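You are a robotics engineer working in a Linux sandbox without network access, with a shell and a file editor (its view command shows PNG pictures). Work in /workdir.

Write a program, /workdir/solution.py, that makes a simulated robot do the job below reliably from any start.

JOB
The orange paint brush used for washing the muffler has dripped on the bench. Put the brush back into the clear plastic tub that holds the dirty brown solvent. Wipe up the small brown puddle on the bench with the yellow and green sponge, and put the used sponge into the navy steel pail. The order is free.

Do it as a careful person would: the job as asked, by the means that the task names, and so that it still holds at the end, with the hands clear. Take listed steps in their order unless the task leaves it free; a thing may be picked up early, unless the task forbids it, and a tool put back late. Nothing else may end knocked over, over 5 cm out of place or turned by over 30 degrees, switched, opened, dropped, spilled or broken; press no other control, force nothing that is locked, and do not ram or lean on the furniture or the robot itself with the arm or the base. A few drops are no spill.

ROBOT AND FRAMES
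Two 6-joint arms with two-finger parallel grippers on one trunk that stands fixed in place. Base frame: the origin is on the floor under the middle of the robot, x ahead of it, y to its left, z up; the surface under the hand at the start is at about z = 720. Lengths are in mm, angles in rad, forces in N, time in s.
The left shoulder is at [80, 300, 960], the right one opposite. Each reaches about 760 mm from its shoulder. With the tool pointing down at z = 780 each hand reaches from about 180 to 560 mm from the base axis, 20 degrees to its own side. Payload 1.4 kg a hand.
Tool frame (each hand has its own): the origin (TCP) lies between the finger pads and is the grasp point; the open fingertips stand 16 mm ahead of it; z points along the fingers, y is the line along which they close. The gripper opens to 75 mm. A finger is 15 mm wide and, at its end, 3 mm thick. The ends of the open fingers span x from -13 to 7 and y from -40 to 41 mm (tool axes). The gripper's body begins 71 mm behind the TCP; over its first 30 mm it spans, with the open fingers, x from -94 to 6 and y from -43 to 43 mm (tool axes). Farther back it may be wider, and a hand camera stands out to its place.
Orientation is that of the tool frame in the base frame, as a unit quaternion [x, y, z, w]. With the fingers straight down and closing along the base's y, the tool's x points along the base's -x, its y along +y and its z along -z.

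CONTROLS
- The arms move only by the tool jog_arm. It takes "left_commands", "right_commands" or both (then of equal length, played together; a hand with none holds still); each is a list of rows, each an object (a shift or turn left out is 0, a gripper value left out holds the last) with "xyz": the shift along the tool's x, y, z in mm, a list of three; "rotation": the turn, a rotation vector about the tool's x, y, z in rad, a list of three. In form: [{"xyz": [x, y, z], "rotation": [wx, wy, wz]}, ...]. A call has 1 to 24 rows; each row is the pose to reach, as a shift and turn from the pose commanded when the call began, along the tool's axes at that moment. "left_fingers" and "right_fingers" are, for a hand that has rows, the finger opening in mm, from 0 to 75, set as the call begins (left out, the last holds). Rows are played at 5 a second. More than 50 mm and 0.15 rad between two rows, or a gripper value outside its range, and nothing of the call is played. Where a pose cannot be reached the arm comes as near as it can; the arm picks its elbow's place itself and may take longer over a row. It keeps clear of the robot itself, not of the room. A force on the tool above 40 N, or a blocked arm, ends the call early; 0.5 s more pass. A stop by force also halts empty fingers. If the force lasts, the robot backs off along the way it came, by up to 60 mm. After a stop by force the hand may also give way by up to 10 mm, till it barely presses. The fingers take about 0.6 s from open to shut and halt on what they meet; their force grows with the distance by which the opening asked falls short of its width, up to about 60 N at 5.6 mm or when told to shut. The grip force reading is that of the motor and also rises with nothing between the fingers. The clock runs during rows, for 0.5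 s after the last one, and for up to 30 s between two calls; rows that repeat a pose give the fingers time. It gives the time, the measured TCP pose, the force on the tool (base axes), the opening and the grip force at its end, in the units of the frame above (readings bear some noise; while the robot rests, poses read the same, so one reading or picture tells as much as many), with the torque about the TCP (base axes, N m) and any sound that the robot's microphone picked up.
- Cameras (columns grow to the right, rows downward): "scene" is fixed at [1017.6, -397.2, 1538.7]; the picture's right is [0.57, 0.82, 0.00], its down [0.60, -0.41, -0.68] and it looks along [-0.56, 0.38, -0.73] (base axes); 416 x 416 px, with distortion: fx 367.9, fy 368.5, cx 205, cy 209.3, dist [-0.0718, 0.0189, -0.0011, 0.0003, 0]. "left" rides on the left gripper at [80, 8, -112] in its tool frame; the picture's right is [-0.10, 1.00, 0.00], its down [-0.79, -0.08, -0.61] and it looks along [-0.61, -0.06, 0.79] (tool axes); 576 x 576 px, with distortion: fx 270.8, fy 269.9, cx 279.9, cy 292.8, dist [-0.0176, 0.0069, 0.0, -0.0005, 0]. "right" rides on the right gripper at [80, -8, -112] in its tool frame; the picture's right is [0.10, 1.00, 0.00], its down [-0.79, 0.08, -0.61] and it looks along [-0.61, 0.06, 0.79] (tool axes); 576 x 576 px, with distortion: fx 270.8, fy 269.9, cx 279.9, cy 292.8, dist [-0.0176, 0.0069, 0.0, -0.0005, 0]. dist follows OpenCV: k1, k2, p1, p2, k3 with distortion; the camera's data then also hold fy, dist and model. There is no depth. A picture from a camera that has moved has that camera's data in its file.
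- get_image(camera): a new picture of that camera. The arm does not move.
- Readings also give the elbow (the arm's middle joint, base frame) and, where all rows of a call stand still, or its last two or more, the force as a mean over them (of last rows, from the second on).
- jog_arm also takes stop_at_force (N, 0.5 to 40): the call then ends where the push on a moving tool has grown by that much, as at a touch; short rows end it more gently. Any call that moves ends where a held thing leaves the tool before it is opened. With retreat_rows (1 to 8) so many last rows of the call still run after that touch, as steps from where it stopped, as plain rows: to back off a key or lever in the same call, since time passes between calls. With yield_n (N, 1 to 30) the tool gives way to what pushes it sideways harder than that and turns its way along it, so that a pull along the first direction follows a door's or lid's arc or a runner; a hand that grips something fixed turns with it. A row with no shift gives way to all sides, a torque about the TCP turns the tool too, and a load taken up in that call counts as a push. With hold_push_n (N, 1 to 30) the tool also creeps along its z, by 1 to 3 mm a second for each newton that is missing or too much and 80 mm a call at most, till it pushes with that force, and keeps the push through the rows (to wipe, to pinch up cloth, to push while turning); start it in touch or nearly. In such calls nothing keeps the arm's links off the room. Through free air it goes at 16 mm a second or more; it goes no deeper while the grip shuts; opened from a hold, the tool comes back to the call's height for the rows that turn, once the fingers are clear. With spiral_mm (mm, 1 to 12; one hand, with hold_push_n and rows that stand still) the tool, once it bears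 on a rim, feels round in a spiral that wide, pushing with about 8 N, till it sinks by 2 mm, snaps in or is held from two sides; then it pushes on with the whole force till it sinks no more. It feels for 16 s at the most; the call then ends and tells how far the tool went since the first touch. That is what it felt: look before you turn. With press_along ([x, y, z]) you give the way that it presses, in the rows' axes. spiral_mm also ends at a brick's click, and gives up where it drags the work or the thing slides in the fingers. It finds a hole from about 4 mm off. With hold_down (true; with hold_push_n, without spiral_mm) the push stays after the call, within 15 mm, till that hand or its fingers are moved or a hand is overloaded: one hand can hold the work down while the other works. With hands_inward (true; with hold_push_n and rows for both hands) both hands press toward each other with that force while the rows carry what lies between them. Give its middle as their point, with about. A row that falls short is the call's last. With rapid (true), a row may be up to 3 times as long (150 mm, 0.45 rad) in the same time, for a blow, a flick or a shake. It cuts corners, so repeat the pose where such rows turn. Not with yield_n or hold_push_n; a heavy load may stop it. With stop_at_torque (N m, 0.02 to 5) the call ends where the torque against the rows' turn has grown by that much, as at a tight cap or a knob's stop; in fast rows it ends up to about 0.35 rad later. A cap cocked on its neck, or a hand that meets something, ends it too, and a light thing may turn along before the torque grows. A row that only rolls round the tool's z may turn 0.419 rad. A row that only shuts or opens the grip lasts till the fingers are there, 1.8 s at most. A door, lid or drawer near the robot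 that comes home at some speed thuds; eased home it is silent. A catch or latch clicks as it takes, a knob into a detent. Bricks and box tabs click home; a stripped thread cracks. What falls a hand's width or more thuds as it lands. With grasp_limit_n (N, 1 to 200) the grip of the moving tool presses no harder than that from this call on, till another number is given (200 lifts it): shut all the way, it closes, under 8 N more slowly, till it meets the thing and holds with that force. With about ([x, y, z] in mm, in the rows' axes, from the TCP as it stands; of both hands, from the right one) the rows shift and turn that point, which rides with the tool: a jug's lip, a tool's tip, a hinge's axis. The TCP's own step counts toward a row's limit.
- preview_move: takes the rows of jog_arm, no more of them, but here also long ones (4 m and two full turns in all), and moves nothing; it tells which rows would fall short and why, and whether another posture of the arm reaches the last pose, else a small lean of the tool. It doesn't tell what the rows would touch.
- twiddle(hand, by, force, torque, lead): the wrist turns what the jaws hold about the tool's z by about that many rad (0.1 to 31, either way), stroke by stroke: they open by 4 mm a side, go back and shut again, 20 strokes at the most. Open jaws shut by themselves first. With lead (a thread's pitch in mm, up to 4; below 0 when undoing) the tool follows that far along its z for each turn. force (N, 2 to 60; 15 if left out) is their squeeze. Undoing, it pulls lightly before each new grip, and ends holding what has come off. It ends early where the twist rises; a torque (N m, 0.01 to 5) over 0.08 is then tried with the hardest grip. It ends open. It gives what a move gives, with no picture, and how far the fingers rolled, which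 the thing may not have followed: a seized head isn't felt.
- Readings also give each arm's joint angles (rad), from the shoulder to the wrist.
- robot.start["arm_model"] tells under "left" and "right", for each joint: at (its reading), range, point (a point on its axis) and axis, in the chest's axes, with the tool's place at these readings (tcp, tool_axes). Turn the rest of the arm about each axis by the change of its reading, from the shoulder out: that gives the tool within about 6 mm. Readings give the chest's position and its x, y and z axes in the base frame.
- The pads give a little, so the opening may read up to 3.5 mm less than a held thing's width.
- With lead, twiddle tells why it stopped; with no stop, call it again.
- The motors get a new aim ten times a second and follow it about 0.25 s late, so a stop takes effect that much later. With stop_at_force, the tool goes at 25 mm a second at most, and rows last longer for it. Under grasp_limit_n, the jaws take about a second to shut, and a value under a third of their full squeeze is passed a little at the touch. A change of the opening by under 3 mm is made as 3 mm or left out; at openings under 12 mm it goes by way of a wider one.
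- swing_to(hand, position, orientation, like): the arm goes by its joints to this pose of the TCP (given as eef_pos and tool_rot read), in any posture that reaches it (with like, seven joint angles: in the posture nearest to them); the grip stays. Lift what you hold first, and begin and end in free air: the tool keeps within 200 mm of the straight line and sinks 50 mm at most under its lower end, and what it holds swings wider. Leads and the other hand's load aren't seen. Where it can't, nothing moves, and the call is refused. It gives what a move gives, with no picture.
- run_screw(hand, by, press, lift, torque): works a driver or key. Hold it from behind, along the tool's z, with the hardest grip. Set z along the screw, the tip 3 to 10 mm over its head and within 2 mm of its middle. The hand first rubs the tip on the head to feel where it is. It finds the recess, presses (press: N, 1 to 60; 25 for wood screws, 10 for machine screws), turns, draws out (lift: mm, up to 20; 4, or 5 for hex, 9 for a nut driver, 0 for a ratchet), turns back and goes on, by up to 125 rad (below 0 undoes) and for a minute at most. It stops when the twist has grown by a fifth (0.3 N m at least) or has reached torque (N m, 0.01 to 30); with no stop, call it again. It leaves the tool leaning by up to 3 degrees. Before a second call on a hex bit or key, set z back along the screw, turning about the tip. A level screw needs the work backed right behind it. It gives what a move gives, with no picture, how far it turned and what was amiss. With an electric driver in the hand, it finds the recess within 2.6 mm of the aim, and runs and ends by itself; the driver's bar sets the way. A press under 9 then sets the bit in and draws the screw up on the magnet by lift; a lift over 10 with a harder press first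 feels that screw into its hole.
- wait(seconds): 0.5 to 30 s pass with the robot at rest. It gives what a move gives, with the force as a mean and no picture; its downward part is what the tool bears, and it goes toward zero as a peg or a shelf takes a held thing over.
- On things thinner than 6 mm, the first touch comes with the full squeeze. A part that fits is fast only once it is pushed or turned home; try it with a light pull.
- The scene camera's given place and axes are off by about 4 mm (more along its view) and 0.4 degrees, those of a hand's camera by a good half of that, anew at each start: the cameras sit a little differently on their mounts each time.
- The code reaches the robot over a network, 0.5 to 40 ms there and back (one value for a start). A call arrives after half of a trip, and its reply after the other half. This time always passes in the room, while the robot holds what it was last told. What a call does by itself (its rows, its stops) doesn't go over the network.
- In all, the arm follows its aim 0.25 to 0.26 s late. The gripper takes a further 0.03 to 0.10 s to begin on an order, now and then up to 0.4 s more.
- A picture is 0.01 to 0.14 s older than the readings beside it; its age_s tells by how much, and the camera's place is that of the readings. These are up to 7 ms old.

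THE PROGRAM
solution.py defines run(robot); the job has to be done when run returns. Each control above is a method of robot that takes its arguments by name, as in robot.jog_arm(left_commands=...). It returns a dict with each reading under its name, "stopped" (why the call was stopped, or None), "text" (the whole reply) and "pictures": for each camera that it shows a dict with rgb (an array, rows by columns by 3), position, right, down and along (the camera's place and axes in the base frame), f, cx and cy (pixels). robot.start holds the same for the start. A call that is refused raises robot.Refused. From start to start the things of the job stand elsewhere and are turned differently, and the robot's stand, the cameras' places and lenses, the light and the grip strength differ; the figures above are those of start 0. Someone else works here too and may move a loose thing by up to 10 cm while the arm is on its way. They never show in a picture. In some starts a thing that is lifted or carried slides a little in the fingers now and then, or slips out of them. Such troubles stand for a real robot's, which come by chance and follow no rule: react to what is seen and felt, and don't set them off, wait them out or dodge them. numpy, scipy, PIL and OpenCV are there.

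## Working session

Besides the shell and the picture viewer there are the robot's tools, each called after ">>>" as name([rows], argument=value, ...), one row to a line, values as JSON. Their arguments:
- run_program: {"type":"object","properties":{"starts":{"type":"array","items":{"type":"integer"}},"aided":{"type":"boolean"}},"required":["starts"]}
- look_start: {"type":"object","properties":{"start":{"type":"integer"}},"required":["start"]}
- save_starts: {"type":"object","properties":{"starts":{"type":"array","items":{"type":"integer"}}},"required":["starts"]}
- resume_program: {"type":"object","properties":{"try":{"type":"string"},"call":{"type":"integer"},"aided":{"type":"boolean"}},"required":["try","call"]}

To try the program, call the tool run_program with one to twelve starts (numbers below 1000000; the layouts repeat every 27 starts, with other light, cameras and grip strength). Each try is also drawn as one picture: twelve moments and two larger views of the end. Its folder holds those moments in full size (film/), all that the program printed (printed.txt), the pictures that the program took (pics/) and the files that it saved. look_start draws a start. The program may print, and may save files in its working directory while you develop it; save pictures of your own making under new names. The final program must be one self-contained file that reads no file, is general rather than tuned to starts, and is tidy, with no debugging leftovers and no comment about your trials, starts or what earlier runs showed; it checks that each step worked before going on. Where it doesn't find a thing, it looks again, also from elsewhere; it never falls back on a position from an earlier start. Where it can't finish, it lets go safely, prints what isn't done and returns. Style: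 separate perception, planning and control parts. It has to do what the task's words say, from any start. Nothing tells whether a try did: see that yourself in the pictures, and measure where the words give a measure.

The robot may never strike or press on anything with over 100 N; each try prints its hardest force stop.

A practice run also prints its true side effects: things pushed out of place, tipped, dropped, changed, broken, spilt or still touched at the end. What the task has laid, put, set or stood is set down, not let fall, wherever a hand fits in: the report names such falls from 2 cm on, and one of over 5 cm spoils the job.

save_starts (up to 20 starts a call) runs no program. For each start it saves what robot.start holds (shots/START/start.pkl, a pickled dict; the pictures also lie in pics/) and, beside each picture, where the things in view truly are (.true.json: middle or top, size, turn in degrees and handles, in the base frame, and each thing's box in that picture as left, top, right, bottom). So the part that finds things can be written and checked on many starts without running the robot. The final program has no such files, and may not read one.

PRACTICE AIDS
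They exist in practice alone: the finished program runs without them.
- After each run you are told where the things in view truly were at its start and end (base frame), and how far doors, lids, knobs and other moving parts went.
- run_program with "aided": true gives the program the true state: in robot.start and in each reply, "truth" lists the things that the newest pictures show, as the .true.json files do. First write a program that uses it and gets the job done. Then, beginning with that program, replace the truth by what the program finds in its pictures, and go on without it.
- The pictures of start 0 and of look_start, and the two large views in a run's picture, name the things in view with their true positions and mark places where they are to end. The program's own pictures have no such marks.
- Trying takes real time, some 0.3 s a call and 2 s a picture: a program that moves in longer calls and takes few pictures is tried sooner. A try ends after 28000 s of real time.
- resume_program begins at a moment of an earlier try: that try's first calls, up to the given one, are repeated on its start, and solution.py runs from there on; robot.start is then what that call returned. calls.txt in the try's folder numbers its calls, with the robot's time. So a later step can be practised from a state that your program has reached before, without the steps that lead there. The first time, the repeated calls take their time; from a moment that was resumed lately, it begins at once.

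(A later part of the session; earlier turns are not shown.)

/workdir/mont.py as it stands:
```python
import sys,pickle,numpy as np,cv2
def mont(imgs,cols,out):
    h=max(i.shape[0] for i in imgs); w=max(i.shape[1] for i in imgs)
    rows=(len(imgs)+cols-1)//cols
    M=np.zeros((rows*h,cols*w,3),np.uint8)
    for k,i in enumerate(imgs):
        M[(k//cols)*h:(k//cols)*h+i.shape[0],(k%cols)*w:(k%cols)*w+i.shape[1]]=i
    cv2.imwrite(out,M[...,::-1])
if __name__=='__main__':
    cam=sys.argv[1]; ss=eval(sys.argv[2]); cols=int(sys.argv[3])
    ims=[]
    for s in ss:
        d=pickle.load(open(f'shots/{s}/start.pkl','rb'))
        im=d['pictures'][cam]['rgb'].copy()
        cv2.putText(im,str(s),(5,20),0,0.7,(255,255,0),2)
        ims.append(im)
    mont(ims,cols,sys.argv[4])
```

View /workdir/v/a.png

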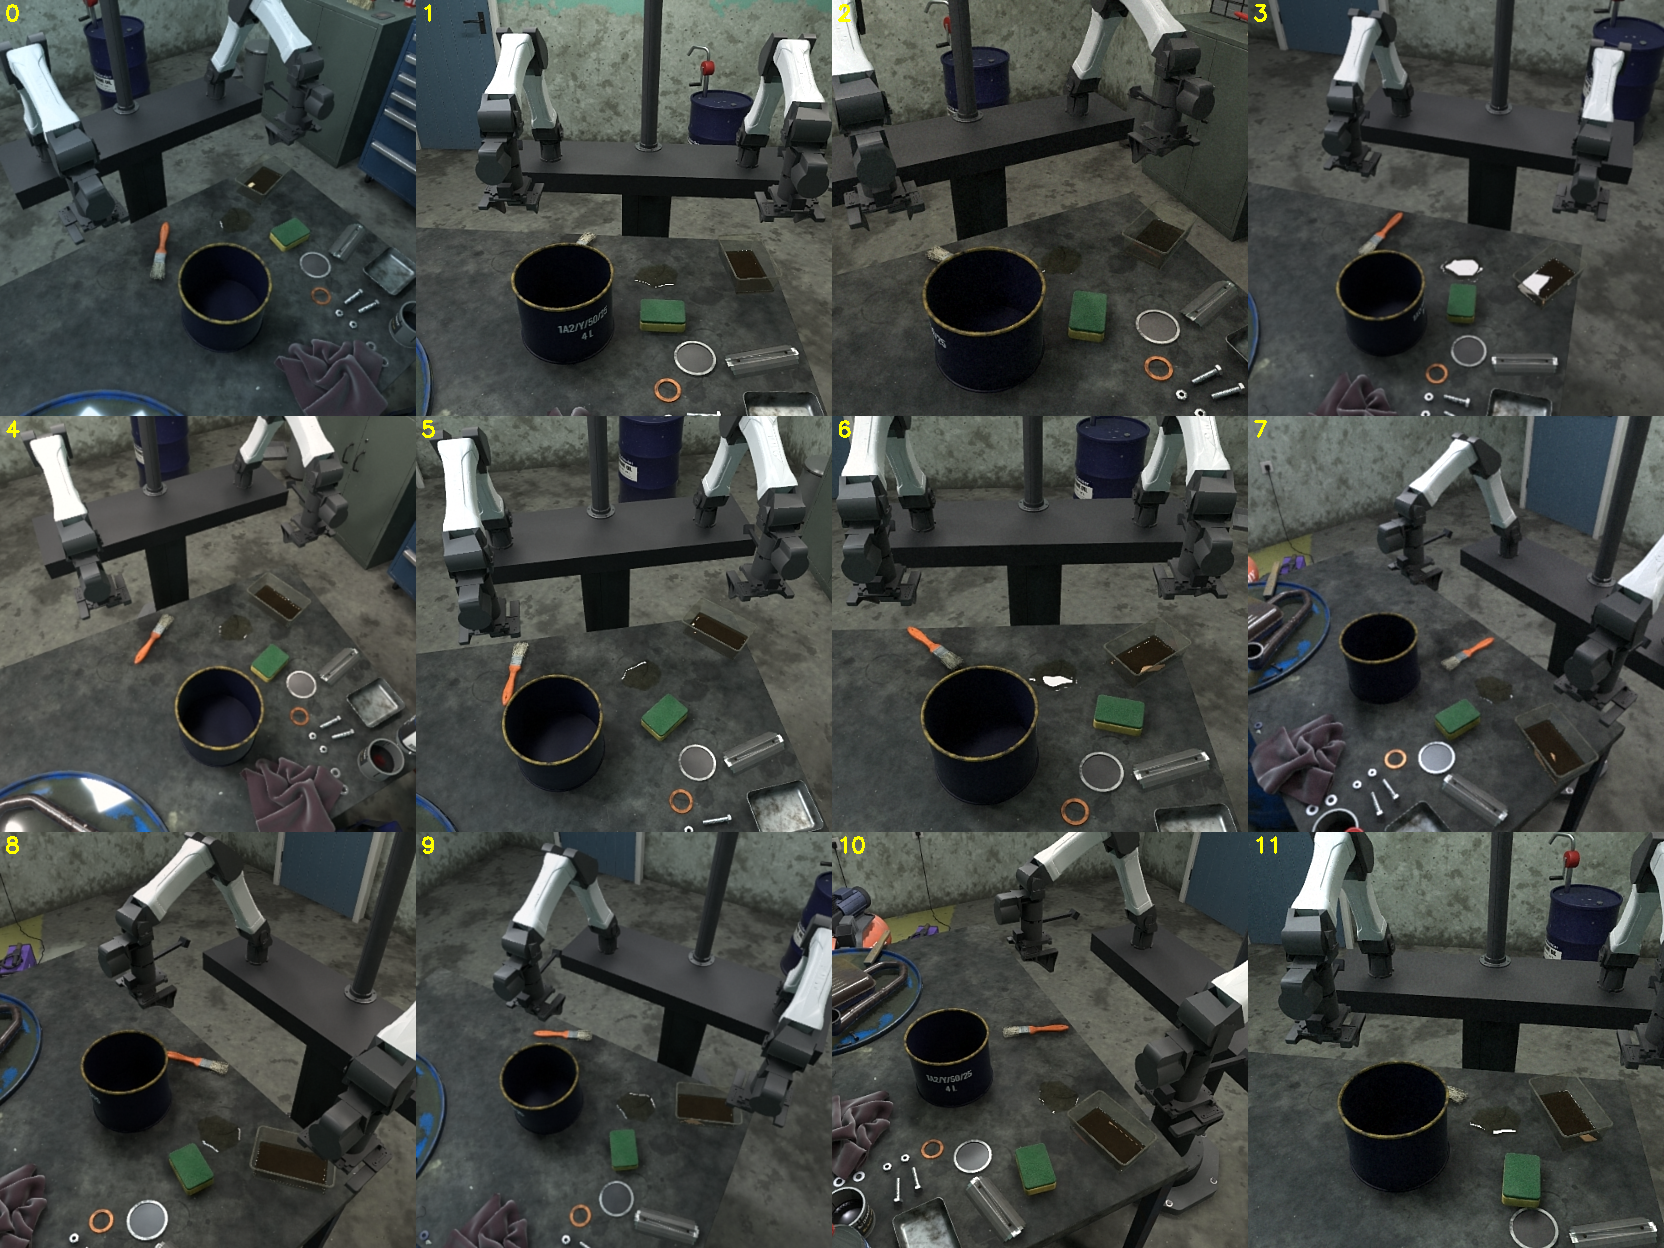

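View /workdir/v/b.png

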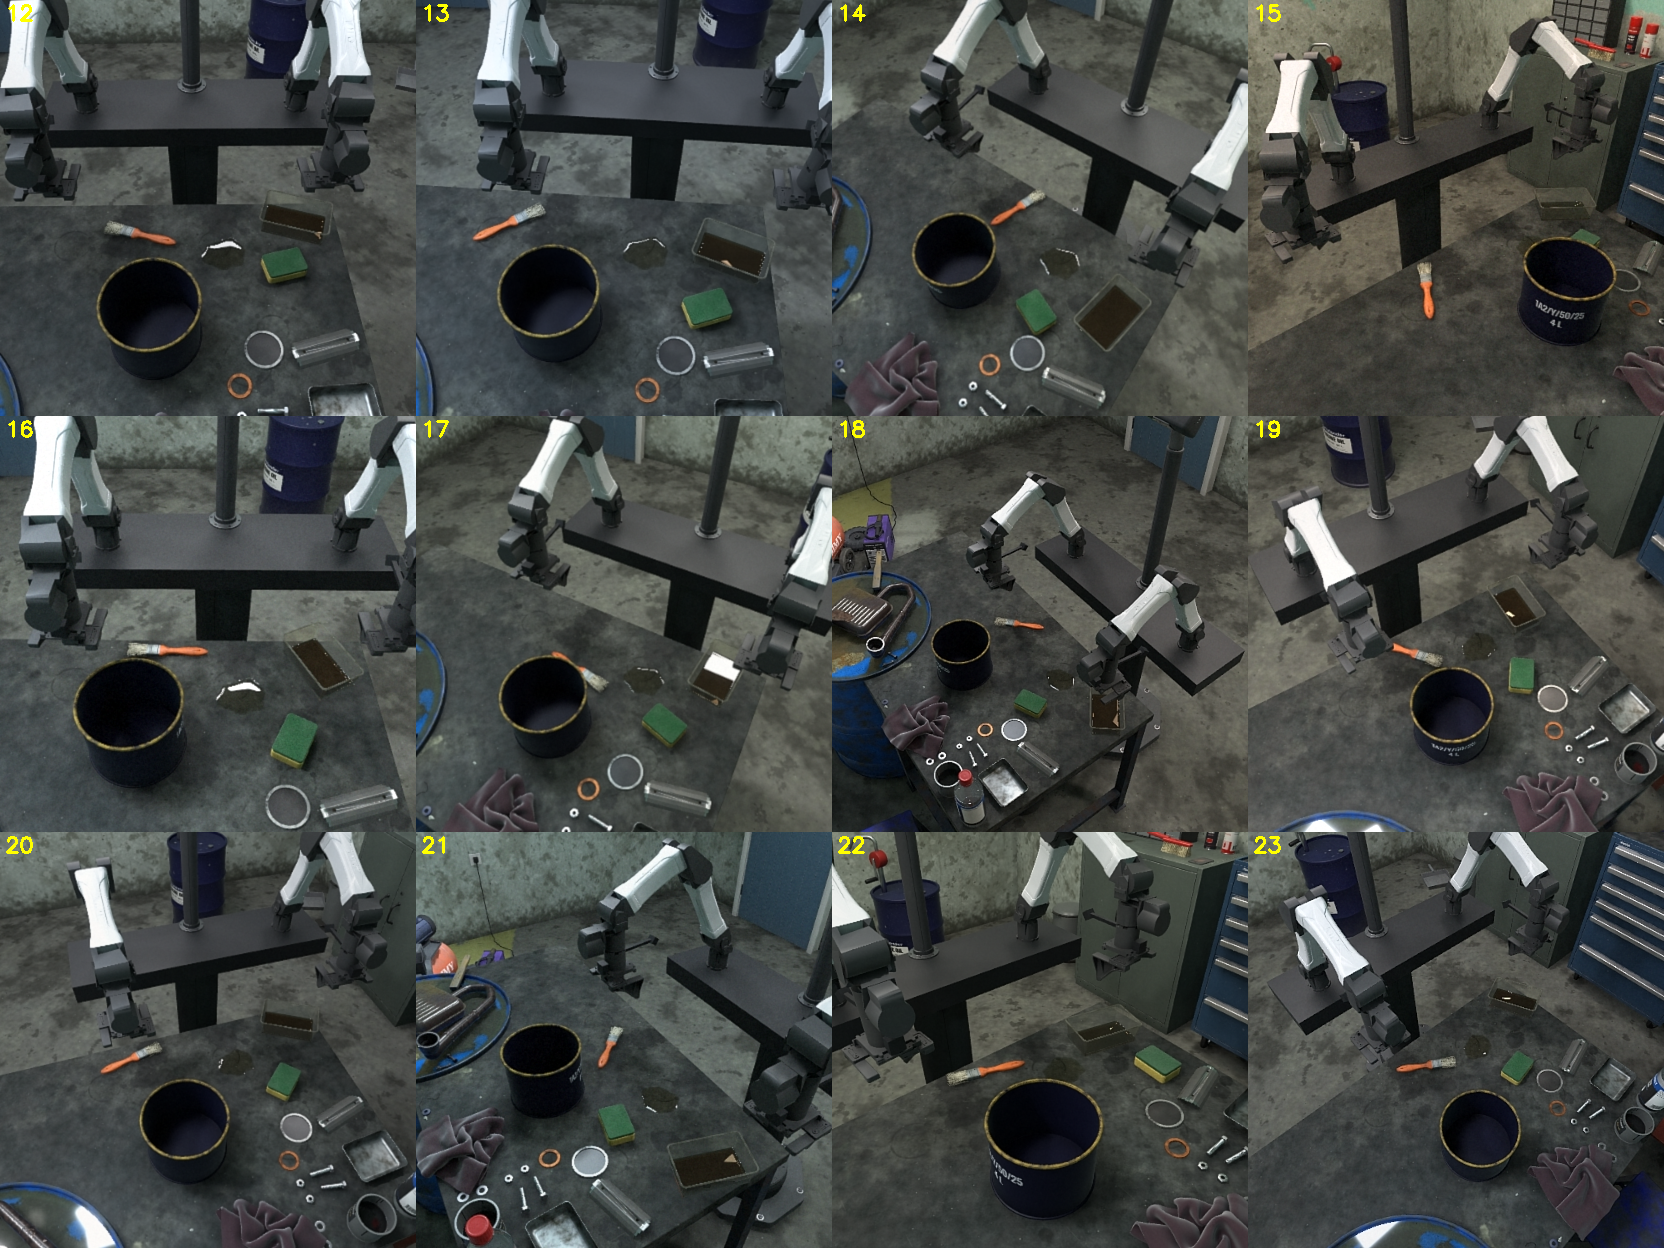

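```bash
cd /workdir; python3 mont.py left "range(1,7)" 3 v/c.png; python3 mont.py right "range(1,7)" 3 v/d.png
```

```text
(no output)
```

View /workdir/v/c.png

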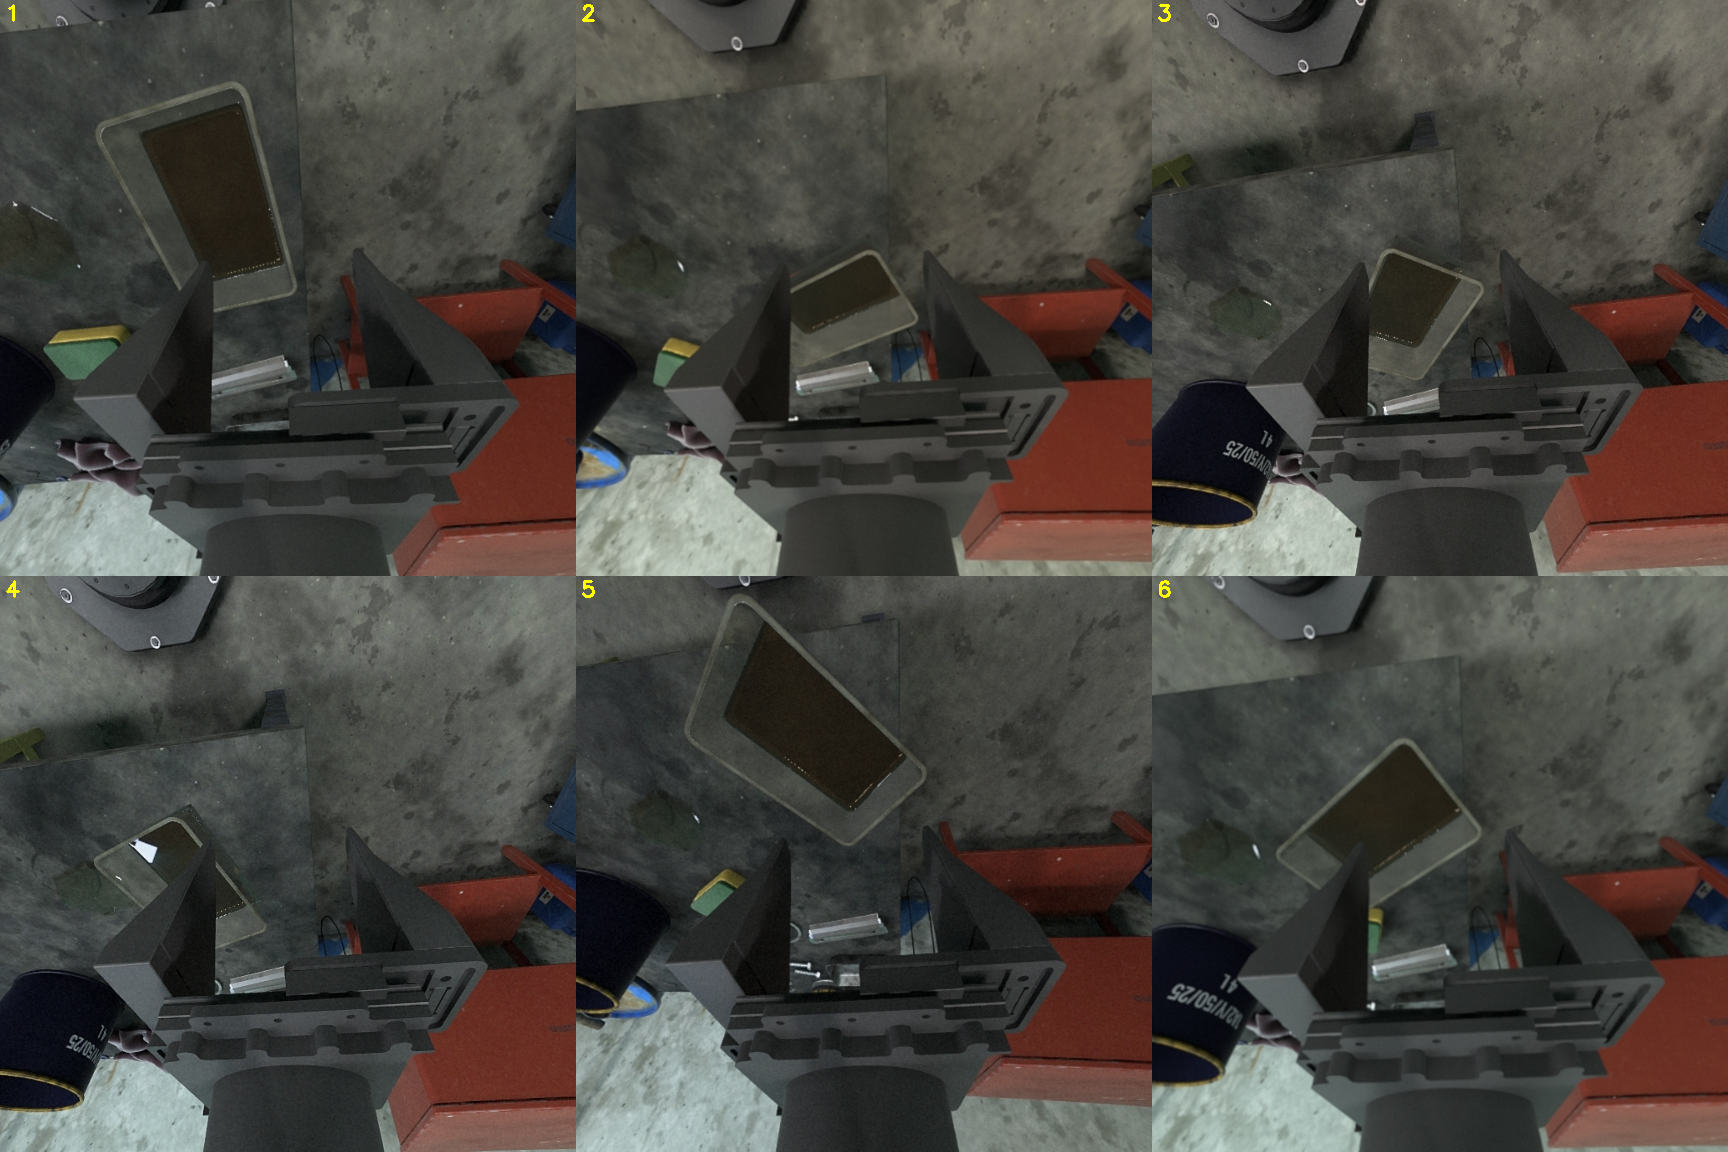

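View /workdir/v/d.png

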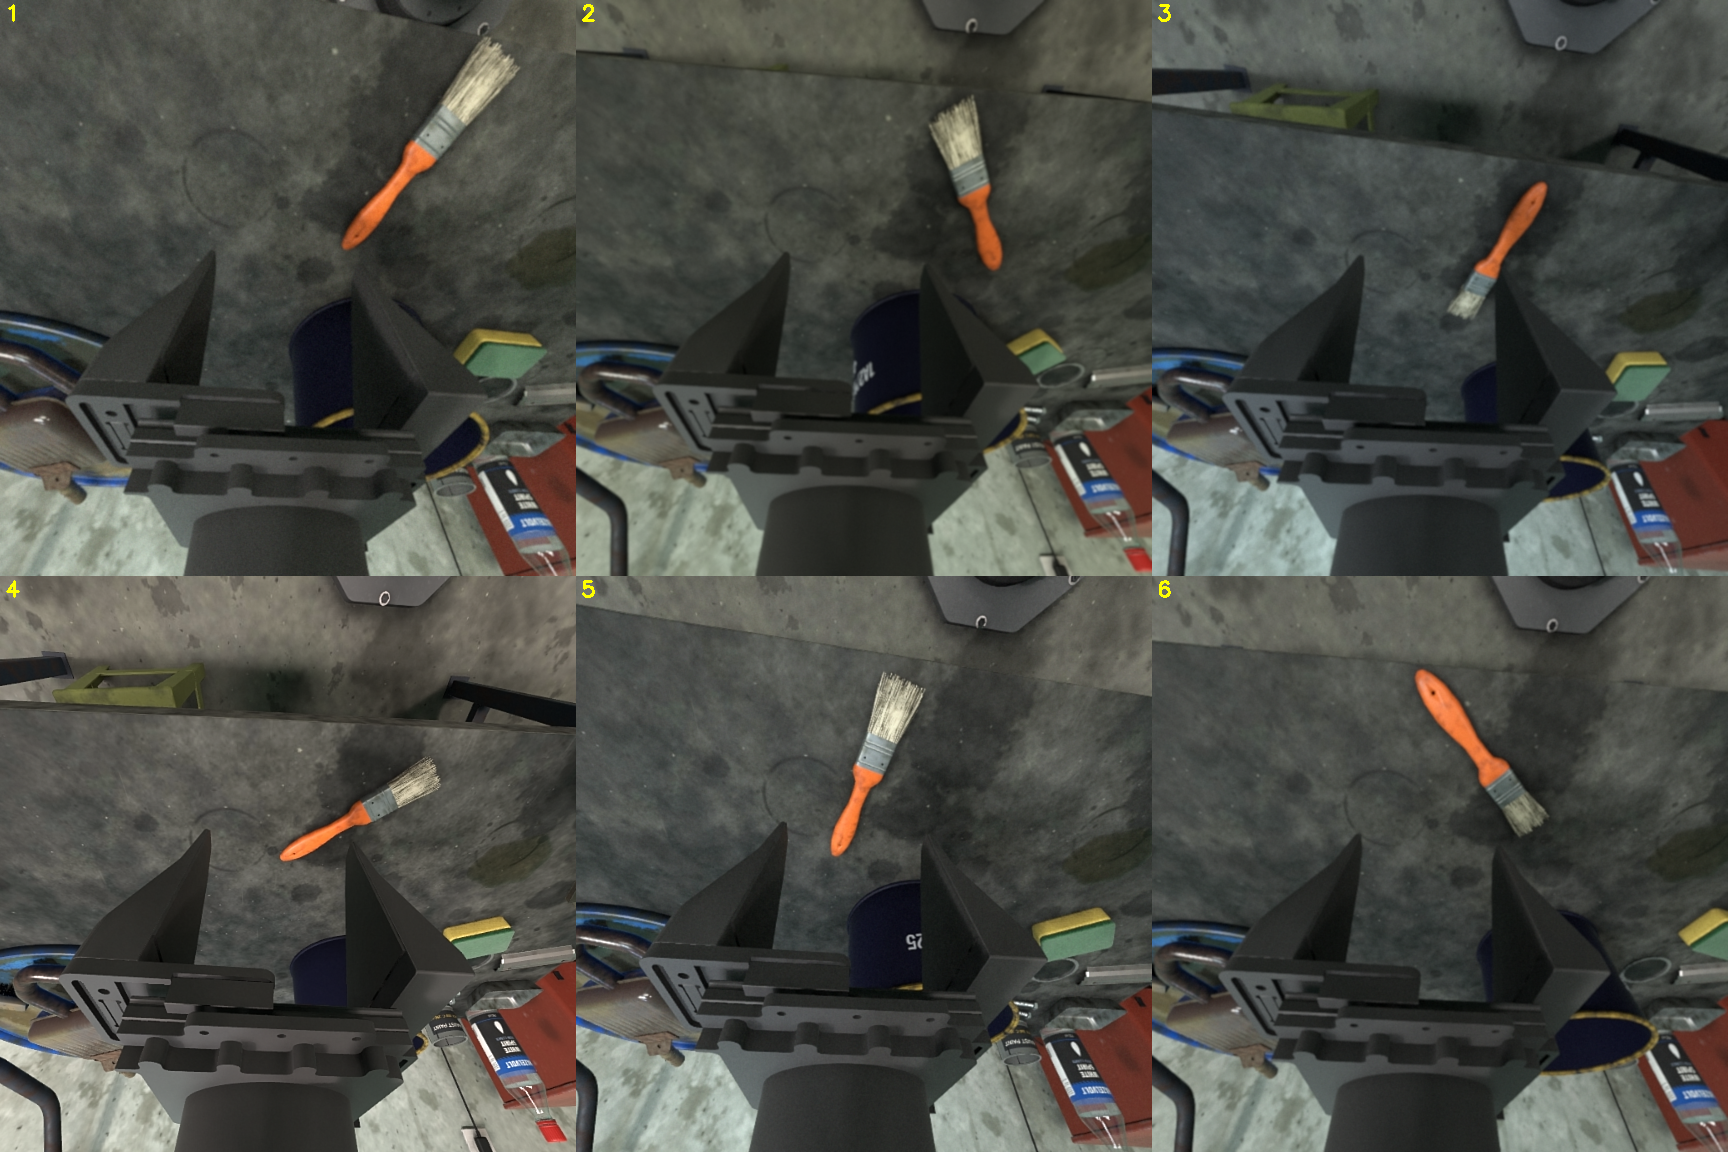

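>>> look_start(start=12)

```text
time: 0.0
left_eef_pos: [393.2, 300.7, 889.7]
left_tool_rot: [0.0, 1.0, -0.004, -0.008]
left_wrist_force: [-1.1, -0.4, -1.0]
left_ft_torque: [0.0, -0.01, -0.01]
left_width: 75.1
left_grip_force: 0.1
left_joint angles: [-0.005, 0.463, 0.0, 1.618, 1.079, 1.564, -0.005]
left_elbow: [198.0, 301.0, 1195.9]
right_eef_pos: [398.0, -302.9, 884.5]
right_tool_rot: [0.0, 1.0, -0.003, 0.003]
right_wrist_force: [-0.6, -0.8, -0.2]
right_ft_torque: [0.02, 0.01, 0.01]
right_width: 75.1
right_grip_force: 0.1
right_joint angles: [-0.005, 0.468, 0.0, 1.627, 1.042, 1.578, -0.005]
right_elbow: [198.9, -301.0, 1195.9]
chest position: [0.0, -0.1, 960.0]
chest axes: [[1.0, 0.0, 0.0], [0.0, 1.0, 0.0], [0.0, 0.0, 1.0]]
pictures: runs/003_start12/pics/000_scene.png, runs/003_start12/pics/000_right.png, runs/003_start12/pics/000_left.png
```

```bash
cd /workdir; python3 -c "
import cv2
a=cv2.imread('runs/003_start12/pics/000_scene.png'); b=cv2.imread('runs/003_start12/pics/000_left.png'); c=cv2.imread('runs/003_start12/pics/000_right.png')
import numpy as np
a=cv2.resize(a,(576,576))
cv2.imwrite('v/a.png',np.hstack([a,b,c]))
"; ls -R runs
```

```text
runs:
003_start12

runs/003_start12:
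pics

runs/003_start12/pics:
000_left.json
000_left.png
000_right.json
000_right.png
000_scene.json
000_scene.png
```

View /workdir/v/a.png

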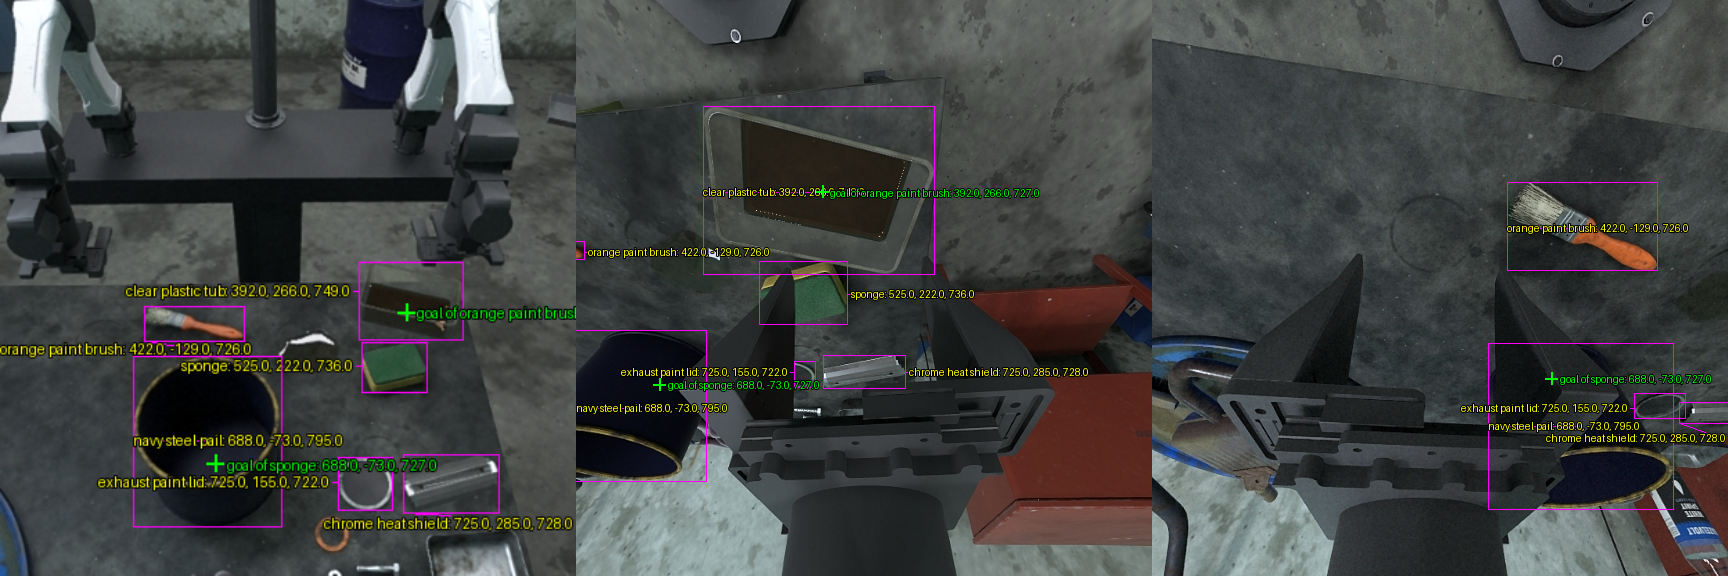

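```bash
cd /workdir; mkdir -p dev; cat > dev/camerr.py <<'E'
import json,pickle,numpy as np,cv2
from scipy.spatial.transform import Rotation as Rot
from scipy.optimize import least_squares
np.set_printoptions(precision=1,suppress=True,linewidth=200)
def proj(p,P,R=None,c=None):
    R=np.array([p['right'],p['down'],p['along']]).T if R is None else R
    c=p['position'] if c is None else c
    q=(P-c)@R; x=q[:,0]/q[:,2]; y=q[:,1]/q[:,2]
    k1,k2,p1,p2,k3=p['dist']; r=x*x+y*y; f=1+k1*r+k2*r*r
    return np.c_[p['f']*(x*f+2*p1*x*y+p2*(r+2*x*x))+p['cx'],p['fy']*(y*f+p1*(r+2*y*y)+2*p2*x*y)+p['cy']]
def pts(t):
    if t['name']=='sponge':
        c=np.array(t['corners'])[:,:2]
        return np.vstack([np.c_[c,[720]*4],np.c_[c,[752]*4]])
    if t['name'].startswith('navy'):
        a=np.linspace(0,6.283,72); c=t['centre']
        return np.vstack([np.c_[c[0]+95*np.cos(a),c[1]+95*np.sin(a),870+0*a],np.c_[c[0]+90*np.cos(a),c[1]+90*np.sin(a),720+0*a]])
    s=np.array(t['size'])/2
    if t['name'].startswith('exhaust paint lid'):
        a=np.linspace(0,6.283,72); c=t['centre']
        return np.vstack([np.c_[c[0]+40*np.cos(a),c[1]+40*np.sin(a),725+0*a]])
    L=np.array([[i,j,k] for i in(-1,1) for j in (-1,1) for k in (-1,1)])*s
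    if t['name'].startswith('clear'):
        L[:,:2]-=np.sign(L[:,:2])*np.where(L[:,2:]>0,3,12)
    if t['name'].startswith('orange'):
        L[:,1]*=np.where(L[:,0]>0,1,0.3); L[:,2]*=.5
    return Rot.from_euler('z',t['yaw'],degrees=True).apply(L)+t['centre']
for s in range(0,16):
    d=pickle.load(open(f'shots/{s}/start.pkl','rb'))
    for cam in ('scene','left','right'):
        p=d['pictures'][cam]; T=[t for t in json.load(open(f'shots/{s}/pics/000_{cam}.true.json'))['things'] if 'box' in t]
        R0=np.array([p['right'],p['down'],p['along']]).T
        W=p['rgb'].shape[0]
        def res(x):
            R=Rot.from_rotvec(np.radians(x[:3])).as_matrix()@R0; r=[]
            for t in T:
                u=proj(p,pts(t),R,p['position']+x[3:]); b=np.r_[u.min(0),u.max(0)]; B=np.array(t['box'])
                r+=list((b-B)*((B>3)&(B<W-3)))
            return np.r_[r,x[3:]/8]
        o=least_squares(res,np.zeros(6),loss='soft_l1')
        out=''
        if cam!='scene':
            tcp=np.array(d[cam+'_eef_pos']); out=Rot.from_rotvec(np.radians(o.x[:3])).apply(tcp-p['position'])+p['position']+o.x[3:]-tcp
        print(s,cam,len(T),o.x,'rms %.1f'%np.sqrt(np.mean(o.fun**2)),out)
E
python3 dev/camerr.py
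```

```text
0 scene 6 [ 0.1  0.1 -0.1 -4.5 -0.1 -9.6] rms 1.7 
0 left 5 [ 2.2 -0.3 -2.4  1.3 -4.5 -6.4] rms 11.2 [ 1.6 -3.7 -6.3]
0 right 5 [-0.1  0.4  0.6 -2.8  5.2 -4.1] rms 2.2 [-3.7  5.8 -4.7]
1 scene 7 [ 0.6 -0.9  0.8 -0.5 -1.1  8.8] rms 6.9 
1 left 5 [ -2.1   0.4   1.5   2.8   1.2 -24.9] rms 8.2 [  2.2  -0.8 -25.2]
1 right 6 [-0.7  0.4  2.4  4.1 -2.2 -4.7] rms 3.9 [ 3.  -0.1 -5.3]
2 scene 6 [  0.9  -0.2   0.2 -11.5  -2.6  -7.5] rms 9.8 
2 left 4 [ -0.5  -2.5   1.2 -10.6  -6.8  -3.2] rms 9.9 [-5.6 -6.   0.5]
2 right 5 [  0.3  -5.1  -2.  -11.6   7.8  -4.2] rms 4.9 [-1.5  5.5  3.2]
3 scene 5 [-0.4  0.1 -0.5 -1.6  0.6 -2.1] rms 1.5 
3 left 3 [ 0.6  2.9 -0.6  9.4 -5.4 12. ] rms 9.7 [ 3.7 -5.   8. ]
3 right 4 [  0.1  -2.3   0.3  -8.8   0.6 -12.2] rms 2.9 [-4.3  1.3 -8.9]
4 scene 5 [ 0.1 -0.7  0.4  8.5 -6.5  1.4] rms 1.8 
4 left 3 [ 2.4 -0.4 -1.8  2.1 -5.2  0.1] rms 8.6 [ 2.7 -3.   0.4]
4 right 5 [  3.1  -3.8  -2.5  -2.3  -7.7 -10.1] rms 16.9 [ 5.6 -5.4 -4.1]
5 scene 6 [ 0.   0.2  0.3 -2.9  2.3 -5.1] rms 2.1 
5 left 5 [ -4.5  -6.5  -0.7  -9.8   8.6 -19.2] rms 7.8 [ 2.1 -0.8 -8.3]
5 right 5 [-0.5 -1.6  1.5  3.8 -4.2 -1.3] rms 2.9 [ 6.7 -3.   0.8]
6 scene 6 [-0.4  0.2 -0.   0.7  4.6 -2.2] rms 2.3 
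6 left 4 [  0.2   0.5   1.6   4.5 -10.2  -6.9] rms 14.6 [ 3.7 -7.5 -7.6]
6 right 5 [ 0.4 -0.5 -1.8 -8.2 -1.5 -7.6] rms 2.7 [-7.1 -3.1 -6.9]
7 scene 7 [-0.5 -0.6  0.5 -2.7  0.8  0.5] rms 2.0 
7 left 5 [ -2.4  -3.5   2.3  -6.1  -0.5 -16. ] rms 4.8 [  0.9  -1.9 -10.6]
7 right 6 [-1.3  0.5  2.7  2.7 -5.3  6.3] rms 3.6 [ 1.3 -4.1  5.4]
8 scene 6 [ -0.5  -0.7   0.9 -14.4   0.5  -1.8] rms 7.4 
8 left 4 [ -1.8  -5.1   0.   -7.4  -2.3 -18.8] rms 4.5 [  2.3  -5.7 -11. ]
8 right 5 [-4.4  2.8  0.6  8.   8.5  0.2] rms 3.3 [ 2.3  0.5 -4. ]
9 scene 6 [ -0.1  -0.1   0.4 -10.7   0.   -9.9] rms 1.5 
9 left 4 [ -4.4  -3.2   3.9  -3.9   5.7 -27. ] rms 13.6 [  2.8   3.  -21.5]
9 right 5 [ 0.5 -0.8  1.8  2.6 -2.4 -0.4] rms 2.9 [3.9 1.2 0.8]
10 scene 5 [ 0.2 -0.5 -0.3  0.2  3.9  0.9] rms 2.3 
10 left 4 [ 1.2 -1.7 -0.8  3.7 -7.  -7.4] rms 4.9 [ 6.9 -5.8 -5.1]
10 right 4 [ 0.8 -0.9 -2.4 -2.7  6.3 -5.1] rms 2.2 [-0.7  4.5 -3.8]
11 scene 6 [-0.2  0.5  0.6  1.2  5.9 -0.3] rms 10.5 
11 left 5 [ -4.8  -2.    1.4 -13.    4.4 -22.4] rms 10.1 [ -8.8  -2.7 -18.6]
11 right 5 [-2.5  0.9 -0.8 -6.4  8.1 -2.6] rms 8.1 [-8.1  2.1 -4. ]
12 scene 6 [ 0.2 -0.2  0.2 -0.2 -0.9 -4.8] rms 1.9 
12 left 6 [-0.9 -4.   0.2 -9.6  1.1 -9.9] rms 8.1 [-1.8 -0.3 -4. ]
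12 right 4 [-0.6  1.   1.2  3.8  4.4 -2. ] rms 2.1 [ 1.7  4.9 -3.5]
13 scene 6 [ -0.2   0.2   0.2  -6.9   4.  -11.5] rms 2.0 
13 left 4 [ -2.2  -1.2  -1.3   0.8  -1.  -18.6] rms 17.1 [  2.9  -7.1 -16.3]
13 right 5 [ -0.6  -5.   -0.8 -10.7   0.6 -23.6] rms 6.1 [ -1.1  -1.8 -16.2]
14 scene 6 [ 0.  -0.7 -0.4 -9.3  0.7 -1.3] rms 1.7 
14 left 5 [ -2.3  -4.6   4.    0.8  -2.3 -23.5] rms 13.0 [ 10.   -0.8 -16.4]
14 right 5 [-0.4 -0.2  2.4 11.2 -1.3 -6.9] rms 2.3 [11.2  1.2 -6.7]
15 scene 5 [ 0.2 -0.1 -0.3 -8.9  0.4 -4.5] rms 3.6 
15 left 4 [-0.6  0.6  2.9  3.  -8.7 -7.9] rms 18.7 [ 2.2 -6.  -8.7]
15 right 2 [-6.5 -0.5  1.9 -1.  -8.9 57. ] rms 3.9 [  0.  -19.   57.7]
```

```bash
cd /workdir; cat > solution.py <<'E'
import numpy as np, pickle, os, sys, time
from scipy.spatial.transform import Rotation as Rot
def show(tag,r):
    print('-----',tag, list(r.get('pictures',{}).keys()), r['stopped'])
    print(r['text'])
def run(robot):
    print(os.getcwd(), [k for k in dir(robot) if not k.startswith('_')])
    print(robot.start.keys())
    r=robot.jog_arm(left_commands=[{'xyz':[0,0,0]}]*2); show('still',r); print(r.keys())
    r=robot.jog_arm(right_commands=[{'xyz':[0,0,30*i]} for i in range(1,5)],right_fingers=0); show('down120',r)
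    r=robot.jog_arm(right_commands=[{'xyz':[0,0,10*i]} for i in range(1,7)],stop_at_force=6); show('touch',r)
    r=robot.jog_arm(right_commands=[{'xyz':[0,0,0]}]*3); show('still',r)
    r=robot.jog_arm(right_commands=[{'xyz':[0,0,-20]}]*3); show('up20',r)
    r=robot.get_image(camera='scene'); show('img',r)
    r=robot.wait(seconds=1); show('wait',r)
    r=robot.preview_move(left_commands=[{'xyz':[-300,0,0]}]); show('prev',r)
    r=robot.swing_to(hand='left',position=[400,150,1000],orientation=[0,1,0,0]); show('swing',r)
    r=robot.get_image(camera='left'); show('img',r)
E
```

```text
(no output)
```

>>> run_program(starts=[0], aided=true)

```text
start 0: the program crashed; ended at 9 s after 9 calls; force stops 0; side effects: sponge was laid on the spill, not wiped over it; picture: runs/004_start0/film.png
truly, at the start (base frame, mm): orange paint brush middle [449.0, -155.0, 726.0], turned -38.0 degrees; clear plastic tub middle [409.0, 238.0, 749.0], turned 17.0 degrees; sponge middle [616.0, 162.0, 736.0]; navy steel pail middle [696.0, -130.0, 795.0], turned -110.0 degrees; chrome heat shield middle [725.0, 285.0, 728.0], turned -76.0 degrees; exhaust paint lid middle [725.0, 155.0, 722.0], turned -90.0 degrees
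truly, at the end (base frame, mm): orange paint brush middle [449.0, -155.0, 726.0], turned -38.0 degrees; clear plastic tub middle [409.0, 238.0, 749.0], turned 17.0 degrees; sponge middle [616.0, 162.0, 736.0]; navy steel pail middle [696.0, -130.0, 795.0], turned -110.0 degrees; chrome heat shield middle [725.0, 285.0, 728.0], turned -76.0 degrees; exhaust paint lid middle [725.0, 155.0, 722.0], turned -90.0 degrees
- up20 [] None
time: 7.0
left_eef_pos: [397.4, 297.5, 884.5]
left_tool_rot: [0.004, 1.0, -0.003, 0.001]
left_wrist_force: [-0.7, 0.1, -0.6]
left_mean force: [-0.24, -0.01, 0.19]
left_ft_torque: [-0.01, -0.01, -0.01]
left_width: 75.0
left_grip_force: 0.1
left_joint angles: [0.005, 0.468, 0.0, 1.628, 1.044, 1.564, -0.003]
left_elbow: [198.8, 298.9, 1196.0]
right_eef_pos: [396.9, -301.4, 748.4]
right_tool_rot: [0.002, 1.0, 0.001, -0.001]
right_wrist_force: [-0.5, -0.7, -2.2]
right_mean force: [-0.77, 0.06, -2.25]
right_ft_torque: [0.0, 0.02, 0.01]
right_width: 0.0
right_grip_force: 46.5
right_joint angles: [-0.005, 0.723, 0.0, 1.826, 0.597, 1.569, -0.002]
right_elbow: [255.3, -300.7, 1158.0]
right joints allow a turn about the tool's z of: [2.094, -2.094]
chest position: [0.0, 0.0, 960.0]
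chest axes: [[1.0, 0.0, 0.0], [0.0, 1.0, 0.0], [0.0, 0.0, 1.0]]
----- img ['scene'] None
taken
----- wait [] None
time: 8.6
left_eef_pos: [397.4, 297.5, 884.5]
left_tool_rot: [0.004, 1.0, -0.003, 0.001]
left_wrist_force: [0.0, 0.3, 0.3]
left_mean force: [-0.43, -0.3, -0.06]
left_ft_torque: [-0.01, -0.01, 0.04]
left_width: 75.0
left_grip_force: 0.0
left_joint angles: [0.005, 0.468, 0.0, 1.628, 1.044, 1.564, -0.003]
left_elbow: [198.8, 298.9, 1196.0]
right_eef_pos: [397.0, -301.4, 748.5]
right_tool_rot: [0.002, 1.0, 0.001, -0.001]
right_wrist_force: [0.0, 0.0, -1.7]
right_mean force: [-0.45, 0.11, -1.97]
right_ft_torque: [0.01, -0.02, 0.02]
right_width: 0.0
right_grip_force: 45.7
right_joint angles: [-0.005, 0.723, 0.0, 1.826, 0.597, 1.569, -0.002]
right_elbow: [253.9, -300.9, 1158.0]
chest position: [0.0, 0.0, 960.0]
chest axes: [[1.0, 0.0, 0.0], [0.0, 1.0, 0.0], [0.0, 0.0, 1.0]]
----- prev [] None
left hand would fall short: row 1 (row 1: joint 4 at its end (1 is at the shoulder); short by 175.0 mm and 0.0 rad; no clear posture reaches the last pose from here)
Traceback (most recent call last):
  File "solution.py", line 17, in run
    r=robot.swing_to(hand='left',position=[400,150,1000],orientation=[0,1,0,0]); show('swing',r)
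Refused: it found no way there; nothing moved
```

```bash
cd /workdir; ls -R runs/004_start0 | head -40; cat runs/004_start0/calls.txt; grep -v -E "^left|chest|elbow" runs/004_start0/printed.txt | head -75
```

```text
runs/004_start0:
calls.txt
film
film.png
pics
printed.txt
solution.py

runs/004_start0/film:
00_0s.png
01_0s.png
02_6s.png
03_6s.png
04_6s.png
05_6s.png
06_7s.png
07_7s.png
08_7s.png
09_7s.png
10_9s.png
11_9s.png

runs/004_start0/pics:
000_left.json
000_left.png
000_right.json
000_right.png
000_scene.json
000_scene.png
007_scene.json
007_scene.png
1 0.9 s jog_arm
2 2.3 s jog_arm
3 4.8 s jog_arm
4 5.9 s jog_arm
5 7.0 s jog_arm
6 7.0 s get_image
7 8.6 s wait
8 8.6 s preview_move
/workdir/runs/004_start0 ['Refused', 'start']
----- still [] None
time: 0.9
right_eef_pos: [397.4, -301.6, 884.4]
right_tool_rot: [0.001, 1.0, 0.001, 0.0]
right_wrist_force: [0.2, 0.0, -0.6]
right_mean force: [0.16, -0.07, 0.11]
right_ft_torque: [0.01, -0.03, 0.0]
right_width: 75.0
right_grip_force: 0.0
right_joint angles: [-0.005, 0.468, 0.0, 1.628, 1.045, 1.569, -0.003]
----- down120 [] None
time: 2.3
right_eef_pos: [400.6, -301.1, 769.1]
right_tool_rot: [0.001, 1.0, 0.001, 0.008]
right_wrist_force: [-0.2, -0.4, 1.7]
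right_ft_torque: [0.0, 0.05, 0.05]
right_width: 0.0
right_grip_force: 46.1
right_joint angles: [-0.003, 0.667, 0.0, 1.817, 0.641, 1.569, -0.002]
right joints allow a turn about the tool's z of: [2.094, -2.094]
----- touch [] stopped in row 5 (right hand): the force on the tool changed by as much as was asked; the commanded pose now lies on the row's line, as far along as the tool got
time: 4.8
right_eef_pos: [400.2, -301.3, 734.9]
right_tool_rot: [0.002, 1.0, 0.001, 0.005]
right_wrist_force: [-0.4, 0.4, 0.7]
right_ft_torque: [0.01, 0.03, 0.01]
right_width: 0.0
right_grip_force: 45.7
right_joint angles: [-0.005, 0.756, 0.0, 1.827, 0.546, 1.569, -0.002]
right joints allow a turn about the tool's z of: [2.094, -2.094]
stopped in row 5 (right hand): the force on the tool changed by as much as was asked; the commanded pose now lies on the row's line, as far along as the tool got
----- still [] None
time: 5.9
right_eef_pos: [400.2, -301.3, 734.9]
right_tool_rot: [0.002, 1.0, 0.001, 0.005]
right_wrist_force: [0.4, -1.0, 1.0]
right_mean force: [0.07, -0.57, 0.56]
right_ft_torque: [0.02, 0.06, 0.0]
right_width: 0.0
right_grip_force: 46.0
right_joint angles: [-0.005, 0.757, 0.0, 1.827, 0.546, 1.569, -0.002]
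right joints allow a turn about the tool's z of: [2.094, -2.094]
----- up20 [] None
time: 7.0
right_eef_pos: [396.9, -301.4, 748.4]
right_tool_rot: [0.002, 1.0, 0.001, -0.001]
right_wrist_force: [-0.5, -0.7, -2.2]
right_mean force: [-0.77, 0.06, -2.25]
right_ft_torque: [0.0, 0.02, 0.01]
right_width: 0.0
right_grip_force: 46.5
right_joint angles: [-0.005, 0.723, 0.0, 1.826, 0.597, 1.569, -0.002]
right joints allow a turn about the tool's z of: [2.094, -2.094]
----- img ['scene'] None
taken
----- wait [] None
time: 8.6
right_eef_pos: [397.0, -301.4, 748.5]
right_tool_rot: [0.002, 1.0, 0.001, -0.001]
right_wrist_force: [0.0, 0.0, -1.7]
right_mean force: [-0.45, 0.11, -1.97]
right_ft_torque: [0.01, -0.02, 0.02]
right_width: 0.0
right_grip_force: 45.7
right_joint angles: [-0.005, 0.723, 0.0, 1.826, 0.597, 1.569, -0.002]
----- prev [] None
Traceback (most recent call last):
  File "solution.py", line 17, in run
    r=robot.swing_to(hand='left',position=[400,150,1000],orientation=[0,1,0,0]); show('swing',r)
```

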